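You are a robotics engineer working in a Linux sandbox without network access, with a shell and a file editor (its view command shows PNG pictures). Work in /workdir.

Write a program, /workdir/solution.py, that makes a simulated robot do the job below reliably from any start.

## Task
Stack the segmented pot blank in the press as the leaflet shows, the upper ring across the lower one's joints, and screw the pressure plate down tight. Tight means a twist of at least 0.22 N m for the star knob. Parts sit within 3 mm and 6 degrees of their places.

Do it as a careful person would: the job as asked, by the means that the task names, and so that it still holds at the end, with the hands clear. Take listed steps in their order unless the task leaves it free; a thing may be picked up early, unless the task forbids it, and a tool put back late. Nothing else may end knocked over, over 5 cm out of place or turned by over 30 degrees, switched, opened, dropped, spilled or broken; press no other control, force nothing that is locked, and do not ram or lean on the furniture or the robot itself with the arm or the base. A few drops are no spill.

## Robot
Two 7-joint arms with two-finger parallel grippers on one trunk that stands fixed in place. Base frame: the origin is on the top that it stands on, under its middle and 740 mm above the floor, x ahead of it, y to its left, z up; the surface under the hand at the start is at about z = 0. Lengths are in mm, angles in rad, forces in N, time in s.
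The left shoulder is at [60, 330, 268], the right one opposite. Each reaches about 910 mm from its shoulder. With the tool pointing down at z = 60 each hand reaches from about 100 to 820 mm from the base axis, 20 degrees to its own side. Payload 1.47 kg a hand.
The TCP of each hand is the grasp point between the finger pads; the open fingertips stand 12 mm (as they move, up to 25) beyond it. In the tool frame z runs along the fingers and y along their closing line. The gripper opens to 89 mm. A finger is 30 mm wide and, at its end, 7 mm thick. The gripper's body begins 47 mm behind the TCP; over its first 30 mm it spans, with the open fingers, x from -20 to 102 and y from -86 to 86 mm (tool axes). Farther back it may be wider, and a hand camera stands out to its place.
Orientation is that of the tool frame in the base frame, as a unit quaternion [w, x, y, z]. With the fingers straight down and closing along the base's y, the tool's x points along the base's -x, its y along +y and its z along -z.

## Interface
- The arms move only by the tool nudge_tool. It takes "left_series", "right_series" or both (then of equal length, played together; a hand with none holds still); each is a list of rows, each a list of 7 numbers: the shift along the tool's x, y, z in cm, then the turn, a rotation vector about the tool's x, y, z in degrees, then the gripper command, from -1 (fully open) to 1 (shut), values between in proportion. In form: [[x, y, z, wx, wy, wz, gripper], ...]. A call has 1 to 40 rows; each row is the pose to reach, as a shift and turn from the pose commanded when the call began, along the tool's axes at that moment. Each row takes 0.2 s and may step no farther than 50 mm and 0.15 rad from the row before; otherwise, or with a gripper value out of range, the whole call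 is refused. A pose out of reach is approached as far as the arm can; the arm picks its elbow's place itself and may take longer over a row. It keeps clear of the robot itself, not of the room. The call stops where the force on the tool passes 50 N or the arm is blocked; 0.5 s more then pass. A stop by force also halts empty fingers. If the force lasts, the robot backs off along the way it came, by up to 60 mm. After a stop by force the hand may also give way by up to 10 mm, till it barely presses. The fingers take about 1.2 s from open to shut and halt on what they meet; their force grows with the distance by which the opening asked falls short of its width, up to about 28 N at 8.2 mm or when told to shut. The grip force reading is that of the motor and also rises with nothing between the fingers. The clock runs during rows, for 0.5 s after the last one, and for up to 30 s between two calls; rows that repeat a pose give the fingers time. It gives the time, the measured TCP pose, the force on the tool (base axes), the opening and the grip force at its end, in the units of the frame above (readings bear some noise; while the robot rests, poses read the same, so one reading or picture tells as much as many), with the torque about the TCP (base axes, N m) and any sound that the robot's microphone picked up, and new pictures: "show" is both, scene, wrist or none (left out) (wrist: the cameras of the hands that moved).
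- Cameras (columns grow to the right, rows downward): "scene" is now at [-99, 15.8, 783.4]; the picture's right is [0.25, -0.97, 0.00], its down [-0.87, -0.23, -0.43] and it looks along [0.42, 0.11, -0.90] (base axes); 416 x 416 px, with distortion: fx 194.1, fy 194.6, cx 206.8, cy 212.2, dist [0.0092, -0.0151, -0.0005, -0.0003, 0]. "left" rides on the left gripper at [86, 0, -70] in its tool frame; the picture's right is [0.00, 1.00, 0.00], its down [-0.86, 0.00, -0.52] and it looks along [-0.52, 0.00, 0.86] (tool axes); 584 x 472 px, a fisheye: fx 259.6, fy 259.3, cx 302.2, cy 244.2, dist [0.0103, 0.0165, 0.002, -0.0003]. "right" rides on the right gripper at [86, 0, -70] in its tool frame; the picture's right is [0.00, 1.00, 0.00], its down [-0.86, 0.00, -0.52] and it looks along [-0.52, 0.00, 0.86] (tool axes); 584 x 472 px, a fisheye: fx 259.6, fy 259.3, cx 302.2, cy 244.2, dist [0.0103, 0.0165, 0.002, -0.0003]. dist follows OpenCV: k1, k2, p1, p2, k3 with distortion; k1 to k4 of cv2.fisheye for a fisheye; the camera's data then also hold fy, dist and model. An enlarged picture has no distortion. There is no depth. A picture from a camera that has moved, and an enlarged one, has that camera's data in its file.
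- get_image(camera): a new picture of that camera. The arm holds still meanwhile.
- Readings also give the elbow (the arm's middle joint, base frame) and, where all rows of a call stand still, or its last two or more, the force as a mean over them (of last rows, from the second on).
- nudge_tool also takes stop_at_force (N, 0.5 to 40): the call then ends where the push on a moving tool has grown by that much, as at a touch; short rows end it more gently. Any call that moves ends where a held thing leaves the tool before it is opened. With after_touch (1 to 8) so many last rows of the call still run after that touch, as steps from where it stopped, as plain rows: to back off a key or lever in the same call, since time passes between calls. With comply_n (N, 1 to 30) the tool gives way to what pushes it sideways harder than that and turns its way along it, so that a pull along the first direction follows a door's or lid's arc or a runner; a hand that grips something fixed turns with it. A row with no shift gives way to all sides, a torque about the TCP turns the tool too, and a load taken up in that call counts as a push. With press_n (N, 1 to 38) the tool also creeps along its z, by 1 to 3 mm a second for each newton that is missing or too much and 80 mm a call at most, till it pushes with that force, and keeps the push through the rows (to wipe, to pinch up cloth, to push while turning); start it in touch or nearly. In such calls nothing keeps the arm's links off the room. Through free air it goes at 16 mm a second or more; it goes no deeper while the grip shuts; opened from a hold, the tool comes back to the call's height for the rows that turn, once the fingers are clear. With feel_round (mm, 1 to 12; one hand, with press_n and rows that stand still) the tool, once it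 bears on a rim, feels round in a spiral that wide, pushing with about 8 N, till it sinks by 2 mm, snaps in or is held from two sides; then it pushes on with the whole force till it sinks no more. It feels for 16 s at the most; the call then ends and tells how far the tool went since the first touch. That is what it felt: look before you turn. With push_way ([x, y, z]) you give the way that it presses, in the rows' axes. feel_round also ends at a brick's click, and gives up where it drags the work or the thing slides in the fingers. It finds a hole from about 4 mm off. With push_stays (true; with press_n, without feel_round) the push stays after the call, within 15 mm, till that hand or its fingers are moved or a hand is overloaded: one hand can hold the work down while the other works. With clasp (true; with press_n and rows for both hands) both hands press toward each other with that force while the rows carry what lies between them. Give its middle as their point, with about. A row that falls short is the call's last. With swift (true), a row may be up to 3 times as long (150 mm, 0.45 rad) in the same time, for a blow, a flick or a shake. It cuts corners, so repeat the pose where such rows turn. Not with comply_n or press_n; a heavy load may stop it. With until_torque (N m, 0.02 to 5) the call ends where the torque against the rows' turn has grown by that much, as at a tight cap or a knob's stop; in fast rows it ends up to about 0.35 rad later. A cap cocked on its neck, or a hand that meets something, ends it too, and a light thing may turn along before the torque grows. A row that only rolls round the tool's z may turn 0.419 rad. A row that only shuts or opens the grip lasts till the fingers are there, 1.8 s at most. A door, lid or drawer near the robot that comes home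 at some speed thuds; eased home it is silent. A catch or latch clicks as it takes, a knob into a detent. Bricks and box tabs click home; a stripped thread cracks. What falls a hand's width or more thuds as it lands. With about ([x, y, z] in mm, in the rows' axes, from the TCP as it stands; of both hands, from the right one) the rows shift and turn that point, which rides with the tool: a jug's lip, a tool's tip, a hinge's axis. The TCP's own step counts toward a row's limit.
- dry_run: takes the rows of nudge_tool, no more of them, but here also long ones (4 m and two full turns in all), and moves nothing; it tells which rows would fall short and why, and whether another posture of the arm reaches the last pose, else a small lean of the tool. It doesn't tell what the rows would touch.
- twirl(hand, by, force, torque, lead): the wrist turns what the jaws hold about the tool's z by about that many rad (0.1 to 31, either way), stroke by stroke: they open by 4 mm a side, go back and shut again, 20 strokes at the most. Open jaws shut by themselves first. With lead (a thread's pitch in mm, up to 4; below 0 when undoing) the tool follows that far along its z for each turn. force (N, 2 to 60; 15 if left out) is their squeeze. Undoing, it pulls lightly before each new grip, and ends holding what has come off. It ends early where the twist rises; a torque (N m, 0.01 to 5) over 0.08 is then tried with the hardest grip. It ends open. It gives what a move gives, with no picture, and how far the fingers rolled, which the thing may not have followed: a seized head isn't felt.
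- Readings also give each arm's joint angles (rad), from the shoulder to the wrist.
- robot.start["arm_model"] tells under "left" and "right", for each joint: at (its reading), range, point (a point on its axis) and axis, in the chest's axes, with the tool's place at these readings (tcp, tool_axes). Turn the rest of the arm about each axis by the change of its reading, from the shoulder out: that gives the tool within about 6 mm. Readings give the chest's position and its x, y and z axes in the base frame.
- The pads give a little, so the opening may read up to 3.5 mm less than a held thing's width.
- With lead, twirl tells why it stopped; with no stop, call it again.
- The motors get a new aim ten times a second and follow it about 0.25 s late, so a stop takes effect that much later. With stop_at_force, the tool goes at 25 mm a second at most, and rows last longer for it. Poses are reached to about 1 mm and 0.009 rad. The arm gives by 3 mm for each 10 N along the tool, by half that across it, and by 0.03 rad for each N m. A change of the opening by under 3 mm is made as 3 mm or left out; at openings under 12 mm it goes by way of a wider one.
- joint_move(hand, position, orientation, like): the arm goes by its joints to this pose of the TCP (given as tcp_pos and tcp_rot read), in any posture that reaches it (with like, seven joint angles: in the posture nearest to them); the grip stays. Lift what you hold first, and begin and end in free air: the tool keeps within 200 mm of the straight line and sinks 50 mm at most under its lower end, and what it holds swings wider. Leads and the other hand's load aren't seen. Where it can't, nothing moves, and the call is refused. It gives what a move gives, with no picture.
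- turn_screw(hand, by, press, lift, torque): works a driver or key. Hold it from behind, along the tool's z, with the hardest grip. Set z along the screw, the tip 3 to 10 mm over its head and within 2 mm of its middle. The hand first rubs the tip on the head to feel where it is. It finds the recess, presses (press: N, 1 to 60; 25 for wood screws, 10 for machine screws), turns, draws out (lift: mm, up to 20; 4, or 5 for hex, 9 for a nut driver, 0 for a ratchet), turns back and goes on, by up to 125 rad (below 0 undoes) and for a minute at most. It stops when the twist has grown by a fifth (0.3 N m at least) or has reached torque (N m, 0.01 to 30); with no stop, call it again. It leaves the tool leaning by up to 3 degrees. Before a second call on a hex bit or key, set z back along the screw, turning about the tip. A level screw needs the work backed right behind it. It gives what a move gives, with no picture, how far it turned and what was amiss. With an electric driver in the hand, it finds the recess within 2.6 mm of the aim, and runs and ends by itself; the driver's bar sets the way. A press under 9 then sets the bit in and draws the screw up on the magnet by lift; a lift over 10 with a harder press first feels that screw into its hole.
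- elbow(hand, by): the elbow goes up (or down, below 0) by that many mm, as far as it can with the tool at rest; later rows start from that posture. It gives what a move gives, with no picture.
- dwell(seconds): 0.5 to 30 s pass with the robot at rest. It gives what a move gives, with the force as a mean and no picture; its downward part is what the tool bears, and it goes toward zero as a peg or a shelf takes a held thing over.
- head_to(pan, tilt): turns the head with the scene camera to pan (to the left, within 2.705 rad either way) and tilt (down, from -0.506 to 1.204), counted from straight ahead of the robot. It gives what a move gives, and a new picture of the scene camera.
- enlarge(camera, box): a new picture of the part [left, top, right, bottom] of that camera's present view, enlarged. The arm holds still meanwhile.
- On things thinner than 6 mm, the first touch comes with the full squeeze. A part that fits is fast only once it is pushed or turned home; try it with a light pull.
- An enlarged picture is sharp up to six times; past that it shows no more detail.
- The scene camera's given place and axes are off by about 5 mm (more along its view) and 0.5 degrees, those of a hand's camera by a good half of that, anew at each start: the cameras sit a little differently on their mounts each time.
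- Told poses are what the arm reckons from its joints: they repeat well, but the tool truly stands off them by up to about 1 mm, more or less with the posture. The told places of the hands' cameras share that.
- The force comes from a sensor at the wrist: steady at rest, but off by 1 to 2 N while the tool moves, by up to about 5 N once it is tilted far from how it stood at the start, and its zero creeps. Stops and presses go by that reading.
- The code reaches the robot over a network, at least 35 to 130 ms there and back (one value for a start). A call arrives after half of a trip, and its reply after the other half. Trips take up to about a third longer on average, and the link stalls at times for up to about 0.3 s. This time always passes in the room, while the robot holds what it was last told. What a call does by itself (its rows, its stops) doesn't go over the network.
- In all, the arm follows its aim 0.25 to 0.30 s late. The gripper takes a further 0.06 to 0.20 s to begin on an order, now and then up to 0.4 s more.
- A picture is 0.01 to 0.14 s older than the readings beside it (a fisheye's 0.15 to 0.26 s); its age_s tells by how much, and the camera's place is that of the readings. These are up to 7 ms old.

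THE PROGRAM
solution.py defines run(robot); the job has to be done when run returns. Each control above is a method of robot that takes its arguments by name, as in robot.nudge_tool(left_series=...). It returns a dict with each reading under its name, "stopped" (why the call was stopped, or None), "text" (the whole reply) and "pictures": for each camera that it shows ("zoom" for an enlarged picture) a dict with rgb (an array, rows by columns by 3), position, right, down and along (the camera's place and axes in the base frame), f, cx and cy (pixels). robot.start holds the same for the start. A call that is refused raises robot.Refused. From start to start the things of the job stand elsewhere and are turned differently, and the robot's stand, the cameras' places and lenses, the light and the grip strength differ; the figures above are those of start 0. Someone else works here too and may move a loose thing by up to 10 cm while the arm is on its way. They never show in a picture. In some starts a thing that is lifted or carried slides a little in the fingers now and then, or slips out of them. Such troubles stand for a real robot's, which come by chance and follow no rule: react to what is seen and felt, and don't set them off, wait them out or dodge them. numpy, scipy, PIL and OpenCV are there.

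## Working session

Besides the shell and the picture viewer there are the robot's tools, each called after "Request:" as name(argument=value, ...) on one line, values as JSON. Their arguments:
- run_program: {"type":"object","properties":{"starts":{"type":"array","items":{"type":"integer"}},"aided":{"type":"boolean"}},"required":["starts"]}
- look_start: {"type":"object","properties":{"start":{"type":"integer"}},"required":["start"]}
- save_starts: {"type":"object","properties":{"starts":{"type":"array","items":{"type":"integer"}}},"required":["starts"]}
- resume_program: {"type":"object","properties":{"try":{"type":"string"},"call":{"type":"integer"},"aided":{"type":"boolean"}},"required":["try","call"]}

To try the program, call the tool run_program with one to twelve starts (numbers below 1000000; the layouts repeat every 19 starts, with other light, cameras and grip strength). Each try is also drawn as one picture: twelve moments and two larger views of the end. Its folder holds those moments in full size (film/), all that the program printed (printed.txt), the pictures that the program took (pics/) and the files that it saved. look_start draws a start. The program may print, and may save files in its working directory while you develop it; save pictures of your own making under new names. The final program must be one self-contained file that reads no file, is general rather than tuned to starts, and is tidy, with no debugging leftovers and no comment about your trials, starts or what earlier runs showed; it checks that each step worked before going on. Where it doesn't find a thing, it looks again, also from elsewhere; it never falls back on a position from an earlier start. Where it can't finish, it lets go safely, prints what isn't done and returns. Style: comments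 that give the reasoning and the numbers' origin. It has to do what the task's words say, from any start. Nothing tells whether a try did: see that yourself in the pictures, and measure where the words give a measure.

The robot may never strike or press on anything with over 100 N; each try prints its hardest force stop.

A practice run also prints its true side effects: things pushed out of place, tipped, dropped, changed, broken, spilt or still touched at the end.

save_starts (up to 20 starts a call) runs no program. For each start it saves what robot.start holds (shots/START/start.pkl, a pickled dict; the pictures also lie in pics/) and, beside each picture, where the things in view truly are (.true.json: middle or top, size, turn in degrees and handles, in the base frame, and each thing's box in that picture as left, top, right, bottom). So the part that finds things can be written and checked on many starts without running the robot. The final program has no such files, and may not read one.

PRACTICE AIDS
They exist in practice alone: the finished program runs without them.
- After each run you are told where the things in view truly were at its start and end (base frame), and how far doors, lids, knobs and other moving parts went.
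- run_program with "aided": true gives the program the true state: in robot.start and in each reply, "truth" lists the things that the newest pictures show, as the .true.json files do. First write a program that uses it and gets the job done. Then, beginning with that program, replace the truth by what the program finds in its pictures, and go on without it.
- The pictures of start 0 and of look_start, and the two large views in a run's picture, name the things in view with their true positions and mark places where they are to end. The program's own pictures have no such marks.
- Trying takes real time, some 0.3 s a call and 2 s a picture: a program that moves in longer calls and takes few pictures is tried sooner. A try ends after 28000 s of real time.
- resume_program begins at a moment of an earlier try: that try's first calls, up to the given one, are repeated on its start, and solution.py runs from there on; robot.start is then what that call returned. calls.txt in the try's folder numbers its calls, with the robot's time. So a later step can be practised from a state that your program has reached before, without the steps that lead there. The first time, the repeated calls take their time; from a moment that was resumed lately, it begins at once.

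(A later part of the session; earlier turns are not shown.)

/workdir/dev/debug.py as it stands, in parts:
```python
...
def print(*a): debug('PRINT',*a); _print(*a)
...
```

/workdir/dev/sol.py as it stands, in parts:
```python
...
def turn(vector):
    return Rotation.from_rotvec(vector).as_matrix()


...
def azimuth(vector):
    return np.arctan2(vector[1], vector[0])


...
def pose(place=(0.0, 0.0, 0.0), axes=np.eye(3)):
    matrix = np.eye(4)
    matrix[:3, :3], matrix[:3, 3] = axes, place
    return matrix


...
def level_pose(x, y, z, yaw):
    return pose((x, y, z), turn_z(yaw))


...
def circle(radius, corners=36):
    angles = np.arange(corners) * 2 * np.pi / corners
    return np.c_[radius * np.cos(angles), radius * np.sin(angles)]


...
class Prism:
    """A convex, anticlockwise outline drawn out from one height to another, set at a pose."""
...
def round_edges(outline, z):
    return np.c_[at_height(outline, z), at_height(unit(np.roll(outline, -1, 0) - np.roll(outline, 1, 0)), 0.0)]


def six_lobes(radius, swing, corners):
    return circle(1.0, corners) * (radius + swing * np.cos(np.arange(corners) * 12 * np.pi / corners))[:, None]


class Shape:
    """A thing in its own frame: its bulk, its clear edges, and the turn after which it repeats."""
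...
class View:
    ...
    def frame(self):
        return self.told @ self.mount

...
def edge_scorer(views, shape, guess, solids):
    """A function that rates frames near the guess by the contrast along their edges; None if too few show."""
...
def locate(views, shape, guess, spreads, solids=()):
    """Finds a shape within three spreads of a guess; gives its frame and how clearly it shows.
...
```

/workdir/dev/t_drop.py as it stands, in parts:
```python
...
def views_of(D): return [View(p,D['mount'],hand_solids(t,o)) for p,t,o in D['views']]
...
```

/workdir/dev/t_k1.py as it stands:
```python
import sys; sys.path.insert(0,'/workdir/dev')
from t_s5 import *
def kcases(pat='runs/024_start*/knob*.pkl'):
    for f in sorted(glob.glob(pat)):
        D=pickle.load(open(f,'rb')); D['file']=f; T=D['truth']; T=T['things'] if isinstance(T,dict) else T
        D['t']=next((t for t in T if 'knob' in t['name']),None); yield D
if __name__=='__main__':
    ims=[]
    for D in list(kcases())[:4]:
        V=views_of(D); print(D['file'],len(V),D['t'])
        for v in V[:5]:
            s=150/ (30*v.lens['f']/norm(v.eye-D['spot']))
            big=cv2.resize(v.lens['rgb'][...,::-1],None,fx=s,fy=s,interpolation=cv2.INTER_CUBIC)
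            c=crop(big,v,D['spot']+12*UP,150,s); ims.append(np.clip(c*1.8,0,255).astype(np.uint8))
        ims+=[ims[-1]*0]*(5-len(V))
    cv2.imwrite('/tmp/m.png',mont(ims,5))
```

View /tmp/m.png

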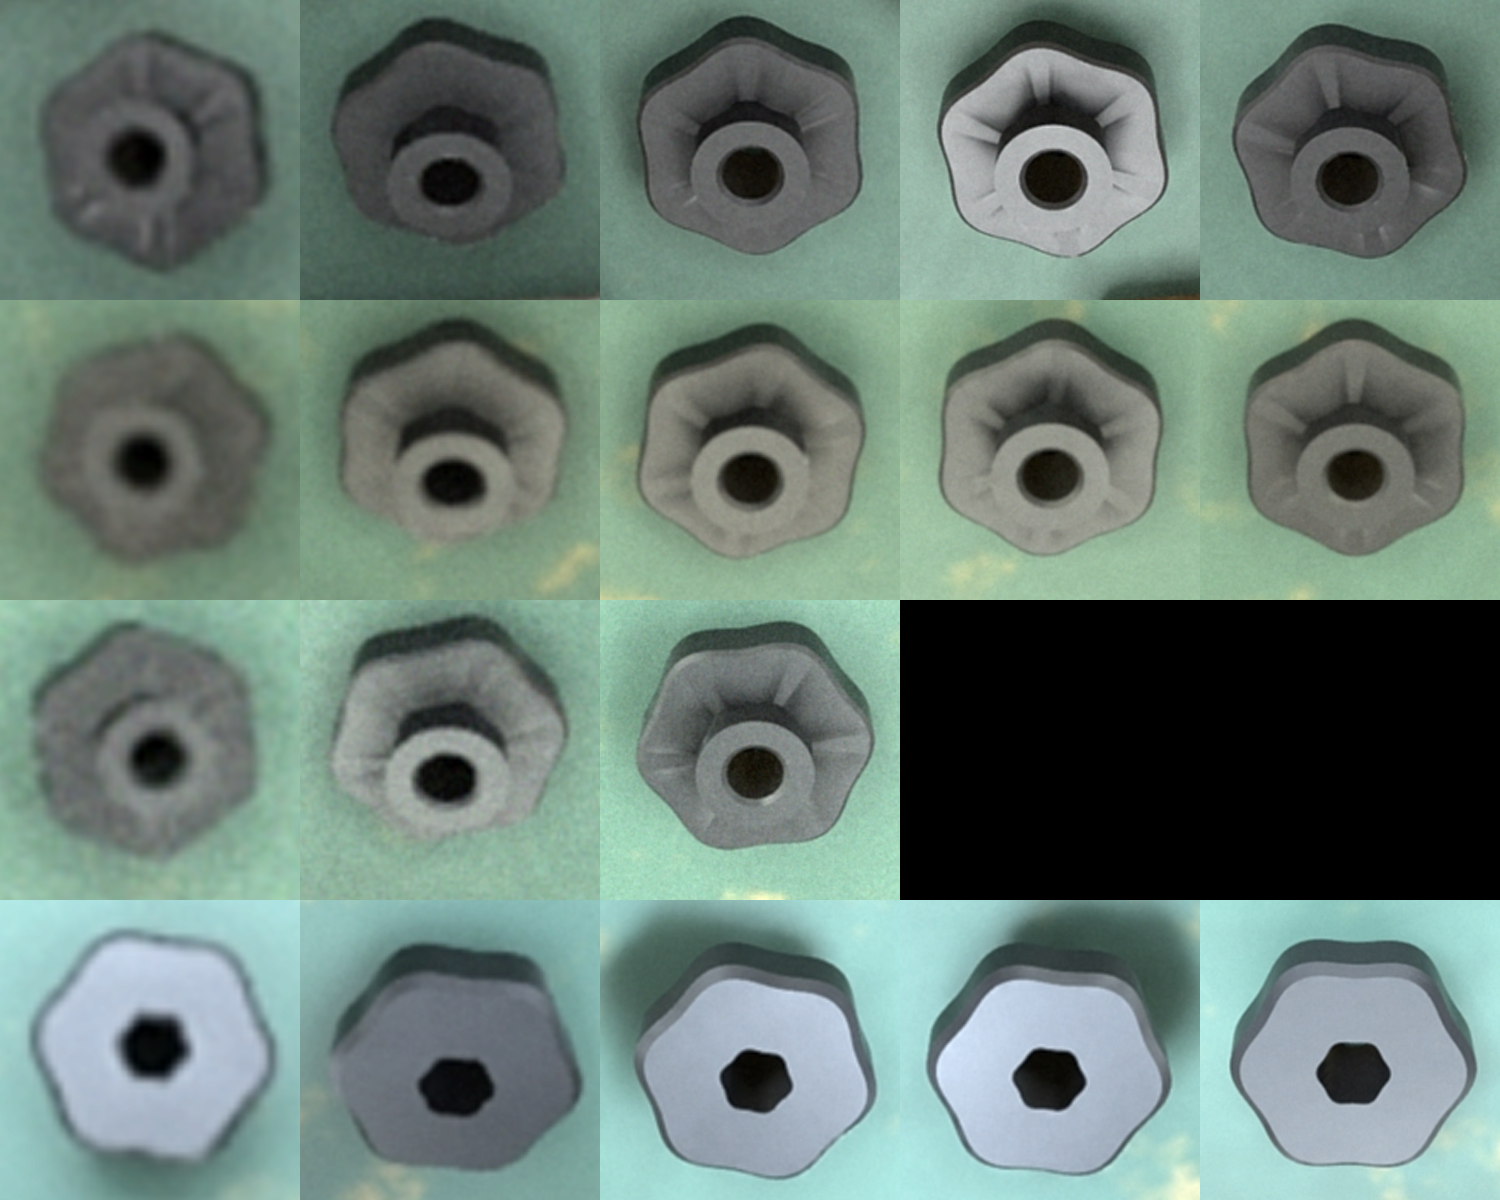

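```bash
cd /workdir; cat > dev/t_k2.py <<'EOF'
import sys; sys.path.insert(0,'/workdir/dev')
from t_k1 import *
FL=pose((0,0,24),turn([np.pi,0,0]))
def ringscore(V,frame,outline,z,solids):
    sh=Shape(solids,[round_edges(outline,z)],1.)
    f=edge_scorer(V,sh,frame,[]); return 0 if f is None else f(frame[None])[0]
SOL=[Prism(circle(10.5,12),0,12),Prism(circle(21,6),13,22)]
T0=Shape(SOL,[round_edges(circle(11,36),0),round_edges(circle(5.5,18),0),round_edges(six_lobes(21.9,1.15,48),13)],np.pi/3)
A=[];B=[];C=[];E=[]
for D in kcases():
    V=views_of(D)[2:]
    if D['t']['tilt']<90 or len(V)<3: continue
    best=max((locate(V,T0,level_pose(*D['spot'],y)@FL,(1,1,1e-3,1e-5,1e-5,.07)) for y in np.arange(3)*np.pi/9),key=lambda r:r[1]); f=best[0]
    print(f[:3,3]-D['spot'],best[1],np.degrees(azimuth(f[:3,0])),D['t']['yaw'])
    A.append([ringscore(V,f,circle(r,36),0,[Prism(circle(3,12),1,5)]) for r in np.arange(4,13,.25)])
    B.append([[ringscore(V,f,six_lobes(r,1.15,48),z,SOL[:1]) for r in np.arange(20,23.1,.5)] for z in np.arange(9,25,1)])
print(np.c_[np.arange(4,13,.25),np.mean(A,0)].T); print(np.arange(20,23.1,.5)); print(np.c_[np.arange(9,25,1),np.mean(B,0)])
EOF
python dev/t_k2.py; grep -h "pick knob" runs/01[89]*/debug.txt runs/02[123]*/debug.txt | awk '{print $NF}' | sort -n | tr '\n' ' '; echo;  grep -h "line up star" runs/01[89]*/debug.txt runs/02[123]*/debug.txt | awk '{print $NF}' | sort -n | tr '\n' ' '
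```

```text
[-0.13 -0.41 24.  ] 1.6296054 0.5659236154337616 5.0
[ 0.46  0.17 24.  ] 1.5487844 42.23184054751639 42.0
[-0.79 -0.18 24.  ] 1.6002991 -1.8362073630068645 -17.0
[-0.45  0.27 24.  ] 1.5233252 -1.2327003483201624 171.0
[ 0.49  0.67 24.  ] 1.4991994 39.83836017798217 136.0
[ 0.12 -0.61 24.  ] 1.0078899 -0.024558315214699505 -135.0
[ 0.35 -0.13 24.  ] 1.6500595 19.303171673698856 137.0
[[ 4.    4.25  4.5   4.75  5.    5.25  5.5   5.75  6.    6.25  6.5   6.75  7.    7.25  7.5   7.75  8.    8.25  8.5   8.75  9.    9.25  9.5   9.75 10.   10.25 10.5
  10.75 11.   11.25 11.5  11.75 12.   12.25 12.5  12.75]
 [ 0.84  1.    1.17  1.31  1.42  1.47  1.47  1.47  1.46  1.4   1.26  1.05  0.79  0.54  0.35  0.26  0.23  0.22  0.22  0.23  0.23  0.23  0.23  0.27  0.36  0.52  0.71
   0.87  0.96  0.95  0.84  0.69  0.55  0.48  0.45  0.44]]
[20.  20.5 21.  21.5 22.  22.5 23. ]
[[ 9.    0.58  0.71  0.8   0.8   0.75  0.68  0.6 ]
 [10.    0.56  0.74  0.82  0.83  0.82  0.72  0.59]
 [11.    0.56  0.74  0.8   0.82  0.87  0.76  0.59]
 [12.    0.59  0.7   0.78  0.81  0.84  0.76  0.62]
 [13.    0.6   0.69  0.75  0.77  0.77  0.73  0.67]
 [14.    0.6   0.68  0.72  0.7   0.71  0.71  0.68]
 [15.    0.61  0.67  0.68  0.63  0.65  0.68  0.69]
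 [16.    0.62  0.64  0.62  0.59  0.63  0.67  0.71]
 [17.    0.61  0.59  0.56  0.58  0.62  0.68  0.72]
 [18.    0.58  0.55  0.54  0.57  0.64  0.71  0.73]
 [19.    0.54  0.52  0.54  0.59  0.68  0.74  0.72]
 [20.    0.5   0.51  0.56  0.62  0.72  0.75  0.69]
 [21.    0.48  0.51  0.58  0.67  0.76  0.72  0.64]
 [22.    0.49  0.53  0.63  0.71  0.75  0.68  0.6 ]
 [23.    0.52  0.59  0.68  0.73  0.71  0.64  0.57]
 [24.    0.56  0.66  0.72  0.71  0.66  0.6   0.56]]
1.18 1.77 1.79 1.79 1.83 1.86 2.19 2.29 2.57 2.68 2.74 2.79 2.80 2.91 2.92 2.94 2.97 2.98 2.99 3.01 3.04 3.04 3.05 3.05 3.08 3.09 3.09 3.10 3.10 3.11 3.11 3.12 3.13 3.15 3.16 3.18 3.19 3.26 3.26 3.31 3.32 3.32 3.33 3.34 
1.24 1.26 1.29 1.34 1.87 1.87 1.88 1.92 1.96 1.96 1.99 2.04 2.04 2.05 2.06 2.07 2.08 2.10 2.10 2.11 2.11 2.12 2.13 2.13 2.18 2.20 2.21 2.21 2.26 2.27 2.28 2.30 2.33 2.35 2.36 
```

```bash
cd /workdir && ls && ls dev src && wc -l src/*.py && cat dev/build.sh && cat dev/ed.py && ls runs | tail -30
```

```text
dev
pics
runs
shots
solution.py
src
start0
dev:
base.py
build.sh
data.py
debug.py
drops.py
drops2.py
drops3.py
drops4.py
ed.py
fitlib.py
lay.py
m.png
meas1.py
meas2.py
mkresume.py
mont.py
presses.pkl
replay.py
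resume.py
show.sh
sol.py
src_019
src_022
stats.py
t_balls.py
t_calib.py
t_calib2.py
t_detect.py
t_drop.py
t_dry.py
t_dry2.py
t_hold.py
t_hold2.py
t_k1.py
t_k2.py
t_knob.py
t_locate.py
t_plan.py
t_plan2.py
t_ref.py
t_ref2.py
t_rod.py
t_s5.py
t_s6.py
t_s7.py
t_stray.py
t_stray2.py
t_stray3.py
t_stray4.py
t_survey.py
t_true18.py
t_wall.py
t_wall2.py
x0.pkl

src:
10_geometry.py
15_shapes.py
20_vision.py
30_arm.py
40_motion.py
50_plan.py
60_bench.py
70_job.py
  172 src/10_geometry.py
  109 src/15_shapes.py
  422 src/20_vision.py
  133 src/30_arm.py
  253 src/40_motion.py
  179 src/50_plan.py
  186 src/60_bench.py
  445 src/70_job.py
 1899 total
#!/bin/bash
# build.sh [extra files appended]
cd /workdir
python - "$@" <<'PY'
import sys,glob
parts=[open(f).read().strip('\n') for f in sorted(glob.glob('src/[0-9]*.py'))]
text='\n\n\n'.join(parts)+'\n'
open('dev/sol.py','w').write(text)
text+=''.join('\n\n'+open(f).read() for f in sys.argv[1:])
compile(text,'solution.py','exec')
open('solution.py','w').write(text)
PY
def sub(f,*pairs):
    f='/workdir/src/'+f
    s=open(f).read()
    for a,b in pairs:
        assert a in s,(f,a)
        s=s.replace(a,b)
    open(f,'w').write(s)
def between(f,a,b,new):
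    f='/workdir/src/'+f
    s=open(f).read(); i=s.index(a); j=len(s) if b is None else s.index(b,i)
    open(f,'w').write(s[:i]+new+s[j:])
021_start3
021_start5
021_start8
021_start9
022_start1
022_start12
022_start15
022_start3
022_start5
022_start7
023_start10
023_start11
023_start14
023_start16
023_start18
023_start2
023_start4
023_start6
024_start0
024_start11
024_start12
024_start13
024_start2
024_start3
024_start4
024_start5
024_start6
024_start7
024_start8
024_start9
```

```bash
cd /workdir && cat src/10_geometry.py src/15_shapes.py
```

```text
"""Stacks the segmented pot blank in the press and screws the pressure plate down.

Lengths are in mm, angles in rad, forces in N, all in the base frame unless said otherwise.
"""
from contextlib import suppress
from functools import cached_property
from itertools import product, zip_longest

import cv2
import numpy as np
from scipy.ndimage import gaussian_filter, map_coordinates
from scipy.spatial.transform import Rotation

# ------------------------------------------------------------------------------------------------
# The kit, as measured in close pictures from several sides
# ------------------------------------------------------------------------------------------------
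SEG_LENGTH, SEG_WIDTH, SEG_HEIGHT = 71.0, 24.0, 22.0
RING_RADIUS = 50.0                      # from the rod to a segment's middle, and to a label's
LABEL_SIZE = (14.0, 36.0)
BOARD_HALF, BOARD_TOP = 95.0, 18.0
FENCE_HEIGHT = 4.0                      # the sloped walls of the channel that takes the lower ring
ROD_RADIUS, ROD_TOP, ROD_PITCH = 5.0, 108.0, 1.5
PLATE_RADIUS, PLATE_THICK, HUB_RADIUS, HUB_TOP, PLATE_BORE = 66.0, 12.0, 20.0, 32.0, 5.4
KNOB_HEIGHT, KNOB_WIDTH = 24.0, 44.0
LEAFLET_HALF, LEAFLET_DEPTH, LEAFLET_TOP, LEAFLET_LEAN = 210.0, 193.0, 265.0, 0.47

# The leaflet: pairs go in this order on their labels, then in the same order on top, where each
# wood lies 30 degrees anticlockwise (from above) of its lower self, across a joint.
WOODS = ("walnut", "maple", "padauk")
UPPER_TURN = np.radians(30)

HANDS = ("left", "right")
UP = np.array([0.0, 0.0, 1.0])


class Trouble(Exception):
    """A step went wrong; it may be tried again."""


class Slipped(Trouble):
    def __init__(self, pick):
        super().__init__(f"the {pick.part.name} slipped out of the fingers")
        self.pick = pick


class Unreachable(Trouble):
    """An arm could not get to a pose; another grip or the other arm may do."""


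# ------------------------------------------------------------------------------------------------
# Geometry
# ------------------------------------------------------------------------------------------------
def turn(vector):
    return Rotation.from_rotvec(vector).as_matrix()


def turn_z(angle):
    return turn([0.0, 0.0, angle])


def turn_between(a, b):
    """The rotation vector that takes the axes a to the axes b, given along a."""
    return Rotation.from_matrix(a.T @ b).as_rotvec()


def wrap(angle, period=2 * np.pi):
    return (angle + period / 2) % period - period / 2


def heading(angle):
    return np.array([np.cos(angle), np.sin(angle), 0.0])


def azimuth(vector):
    return np.arctan2(vector[1], vector[0])


def norm(vectors):
    return np.linalg.norm(vectors, axis=-1)


def unit(vectors):
    return vectors / (norm(vectors)[..., None] + 1e-12)


def pose(place=(0.0, 0.0, 0.0), axes=np.eye(3)):
    matrix = np.eye(4)
    matrix[:3, :3], matrix[:3, 3] = axes, place
    return matrix


def poses(moves):
    """Many poses, from rows of a shift and a rotation vector."""
    matrices = np.tile(np.eye(4), (len(moves), 1, 1))
    matrices[:, :3, :3], matrices[:, :3, 3] = turn(moves[:, 3:]), moves[:, :3]
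    return matrices


def level_pose(x, y, z, yaw):
    return pose((x, y, z), turn_z(yaw))


def shifted(matrix, by):
    return pose(by) @ matrix


def inverse(matrix):
    return np.linalg.inv(matrix)


def turned_about(point, vector, matrix):
    return pose(point, turn(vector)) @ shifted(matrix, -point)


def apply(matrix, points):
    return np.asarray(points, float) @ matrix[:3, :3].T + matrix[:3, 3]


def apply_each(matrices, points):
    return points @ np.swapaxes(matrices[:, :3, :3], 1, 2) + matrices[:, None, :3, 3]


def tool_axes(camera_side, lean=0.0):
    """Fingers down, the camera towards that azimuth, the body leaning to the camera's side."""
    return turn_z(camera_side) @ np.diag([1.0, -1.0, -1.0]) @ turn([0.0, -lean, 0.0])


def rectangle(x0, x1, y0, y1):
    return np.array([[x0, y0], [x1, y0], [x1, y1], [x0, y1]], float)


def circle(radius, corners=36):
    angles = np.arange(corners) * 2 * np.pi / corners
    return np.c_[radius * np.cos(angles), radius * np.sin(angles)]


def at_height(outline, z):
    return np.c_[outline, np.full(len(outline), z)]


class Prism:
    """A convex, anticlockwise outline drawn out from one height to another, set at a pose."""

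    def __init__(self, outline, bottom, top, frame=np.eye(4)):
        self.outline, self.bottom, self.top, self.frame = outline, bottom, top, frame
        sides = np.roll(outline, -1, axis=0) - outline
        normals = unit(np.c_[sides[:, 1], -sides[:, 0]])
        self.normals = np.vstack([at_height(normals, 0.0), UP, -UP])
        self.offsets = np.r_[(normals * outline).sum(1), top, -bottom]

    def moved(self, frame):
        return Prism(self.outline, self.bottom, self.top, frame @ self.frame)

    def corners(self):
        return apply(self.frame, np.vstack([at_height(self.outline, z) for z in (self.bottom, self.top)]))

    def distance(self, points):
        """Distance from the nearest face's plane: exact over a face, too small past an edge."""
        return (apply(inverse(self.frame), points) @ self.normals.T - self.offsets).max(-1)

    def hides(self, eye, points, shrink):
        """Whether the lines of sight from the eye to the points pass through the shrunk prism."""
        back = inverse(self.frame)
        eye, points = apply(back, eye), apply(back, points)
        rates = (points - eye) @ self.normals.T
        rates[np.abs(rates) < 1e-9] = 1e-9
        crossings = (self.offsets - shrink - self.normals @ eye) / rates
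        enter = np.where(rates < 0, crossings, 0.0).max(1)
        leave = np.where(rates > 0, crossings, 1.0).min(1)
        return np.maximum(enter, 0.0) < np.minimum(leave, 1.0)


# ------------------------------------------------------------------------------------------------
# The shapes of the things
# ------------------------------------------------------------------------------------------------
BEVEL = 0.8     # the wood's edges are eased: its outline shows this far from the top and the bottom


def straight_edges(outline, z, spacing):
    """Rows of a point and a direction along the outline's sides, sparing the corners."""
    corners = at_height(outline, z)
    rows = []
    for a, b in zip(corners, np.roll(corners, -1, axis=0)):
        length = norm(b - a)
        steps = np.linspace(2.5, length - 2.5, int(length / spacing) + 1)
        rows.append(np.c_[a + steps[:, None] * unit(b - a), np.tile(unit(b - a), (len(steps), 1))])
    return np.vstack(rows)


def round_edges(outline, z):
    return np.c_[at_height(outline, z), at_height(unit(np.roll(outline, -1, 0) - np.roll(outline, 1, 0)), 0.0)]


def six_lobes(radius, swing, corners):
    return circle(1.0, corners) * (radius + swing * np.cos(np.arange(corners) * 12 * np.pi / corners))[:, None]


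class Shape:
    """A thing in its own frame: its bulk, its clear edges, and the turn after which it repeats."""

    def __init__(self, solids, edges, period, rests=(np.eye(4),)):
        self.solids, self.edges, self.period, self.rests = solids, np.vstack(edges), period, rests
        self.middle = UP * solids[-1].top / 2

    def at(self, frame):
        return [solid.moved(frame) for solid in self.solids]


# A segment lies along its x with the long side towards -y. One that fell may rest on a side.
SHORT_HALF = SEG_LENGTH / 2 - SEG_WIDTH * np.tan(np.pi / 6)
TRAPEZOID = np.array([[-SEG_LENGTH / 2, -SEG_WIDTH / 2], [SEG_LENGTH / 2, -SEG_WIDTH / 2],
                      [SHORT_HALF, SEG_WIDTH / 2], [-SHORT_HALF, SEG_WIDTH / 2]])
SEGMENT = Shape(
    [Prism(TRAPEZOID, 0, SEG_HEIGHT)],
    [straight_edges(TRAPEZOID, z, 2.5) for z in (BEVEL, SEG_HEIGHT - BEVEL)], 2 * np.pi,
    [np.eye(4)] + [pose((0, side * SEG_HEIGHT / 2, SEG_WIDTH / 2), turn([side * np.pi / 2, 0, 0])) for side in (1, -1)])

PLATE = Shape(
    [Prism(circle(PLATE_RADIUS), 0, PLATE_THICK), Prism(circle(HUB_RADIUS, 24), PLATE_THICK, HUB_TOP)],
    [round_edges(circle(PLATE_RADIUS, 72), z) for z in (BEVEL, PLATE_THICK - BEVEL)]
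    + [round_edges(circle(HUB_RADIUS, 36), HUB_TOP - BEVEL), round_edges(circle(PLATE_BORE, 18), HUB_TOP)], 0.01)

# The knob's top has a chamfer of 2 mm; its dark bore is its clearest mark.
KNOB = Shape(
    [Prism(circle(23, 6), 0, KNOB_HEIGHT - 2), Prism(circle(21, 6), KNOB_HEIGHT - 2, KNOB_HEIGHT)],
    [round_edges(six_lobes(21.9, 1.15, 48), KNOB_HEIGHT - 2), round_edges(six_lobes(5.8, 0.3, 24), KNOB_HEIGHT)],
    np.pi / 3)

# The press's frame lies on the bench under the rod, with x towards a walnut label.
BOARD_OUTLINE = rectangle(-BOARD_HALF, BOARD_HALF, -BOARD_HALF, BOARD_HALF)
LABEL_EDGES = straight_edges(rectangle(-0.5, 0.5, -0.5, 0.5) * LABEL_SIZE + [RING_RADIUS, 0], BOARD_TOP, 6)
PRESS = Shape(
    [Prism(BOARD_OUTLINE, 0, BOARD_TOP), Prism(circle(ROD_RADIUS, 12), BOARD_TOP, ROD_TOP)],
    [straight_edges(BOARD_OUTLINE * (1 - 0.4 / BOARD_HALF), BOARD_TOP - 1.2, 6),
     round_edges(circle(ROD_RADIUS - 1, 16), ROD_TOP)]
    + [LABEL_EDGES @ np.kron(np.eye(2), turn_z(i * np.pi / 3).T) for i in range(6)], np.pi / 2)

# The leaflet is a tent of card; its frame lies at the middle of the front foot, with x to the back.
SIDEWAYS = pose(axes=np.array([[0, 0, 1], [1, 0, 0], [0, 1, 0]]))       # draws an outline in y and z out along x
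LEAFLET = Prism(np.array([[-LEAFLET_DEPTH, 0], [0, 0], [-LEAFLET_TOP * np.tan(LEAFLET_LEAN), LEAFLET_TOP],
                          [-LEAFLET_DEPTH, LEAFLET_TOP]]), -LEAFLET_HALF, LEAFLET_HALF,
                pose(axes=turn_z(np.pi / 2)) @ SIDEWAYS)


def shape_of(name):
    return {"plate": PLATE, "knob": KNOB}.get(name, SEGMENT)


class Part:
    """A loose part: its name (a wood, plate or knob), where it was last seen, and how well."""

    def __init__(self, name, frame, doubt=0.0, stray=False):
        self.name, self.frame, self.doubt, self.shape = name, frame, doubt, shape_of(name)
        self.stray = stray          # whether it fell and came to lie on or against something
        self.failed = set()         # the ways to take it that came to nothing where it now lies

    @property
    def middle(self):
        return apply(self.frame, self.shape.middle)

    @property
    def flat(self):
        return self.shape is not SEGMENT or self.frame[2, 2] > abs(self.frame[2, 1])

    @property
    def up(self):
        """The way that its uppermost face looks."""
        axis = self.frame[:3, 2 if self.flat else 1]
        return axis * np.sign(axis[2])

    def levelled(self):
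        righting = unit(np.cross(self.up, UP)) * np.arccos(min(self.up[2], 1.0))
        return Part(self.name, turned_about(self.middle, righting, self.frame))

    def solids(self):
        return self.shape.at(self.frame)

    def overlaps(self, other):
        """Whether the two would lie in each other, so that they are one thing seen twice."""
        reach = max(PLATE_RADIUS if part.shape is PLATE else SEG_WIDTH for part in (self, other))
        return norm(self.middle - other.middle) < reach - 2
```

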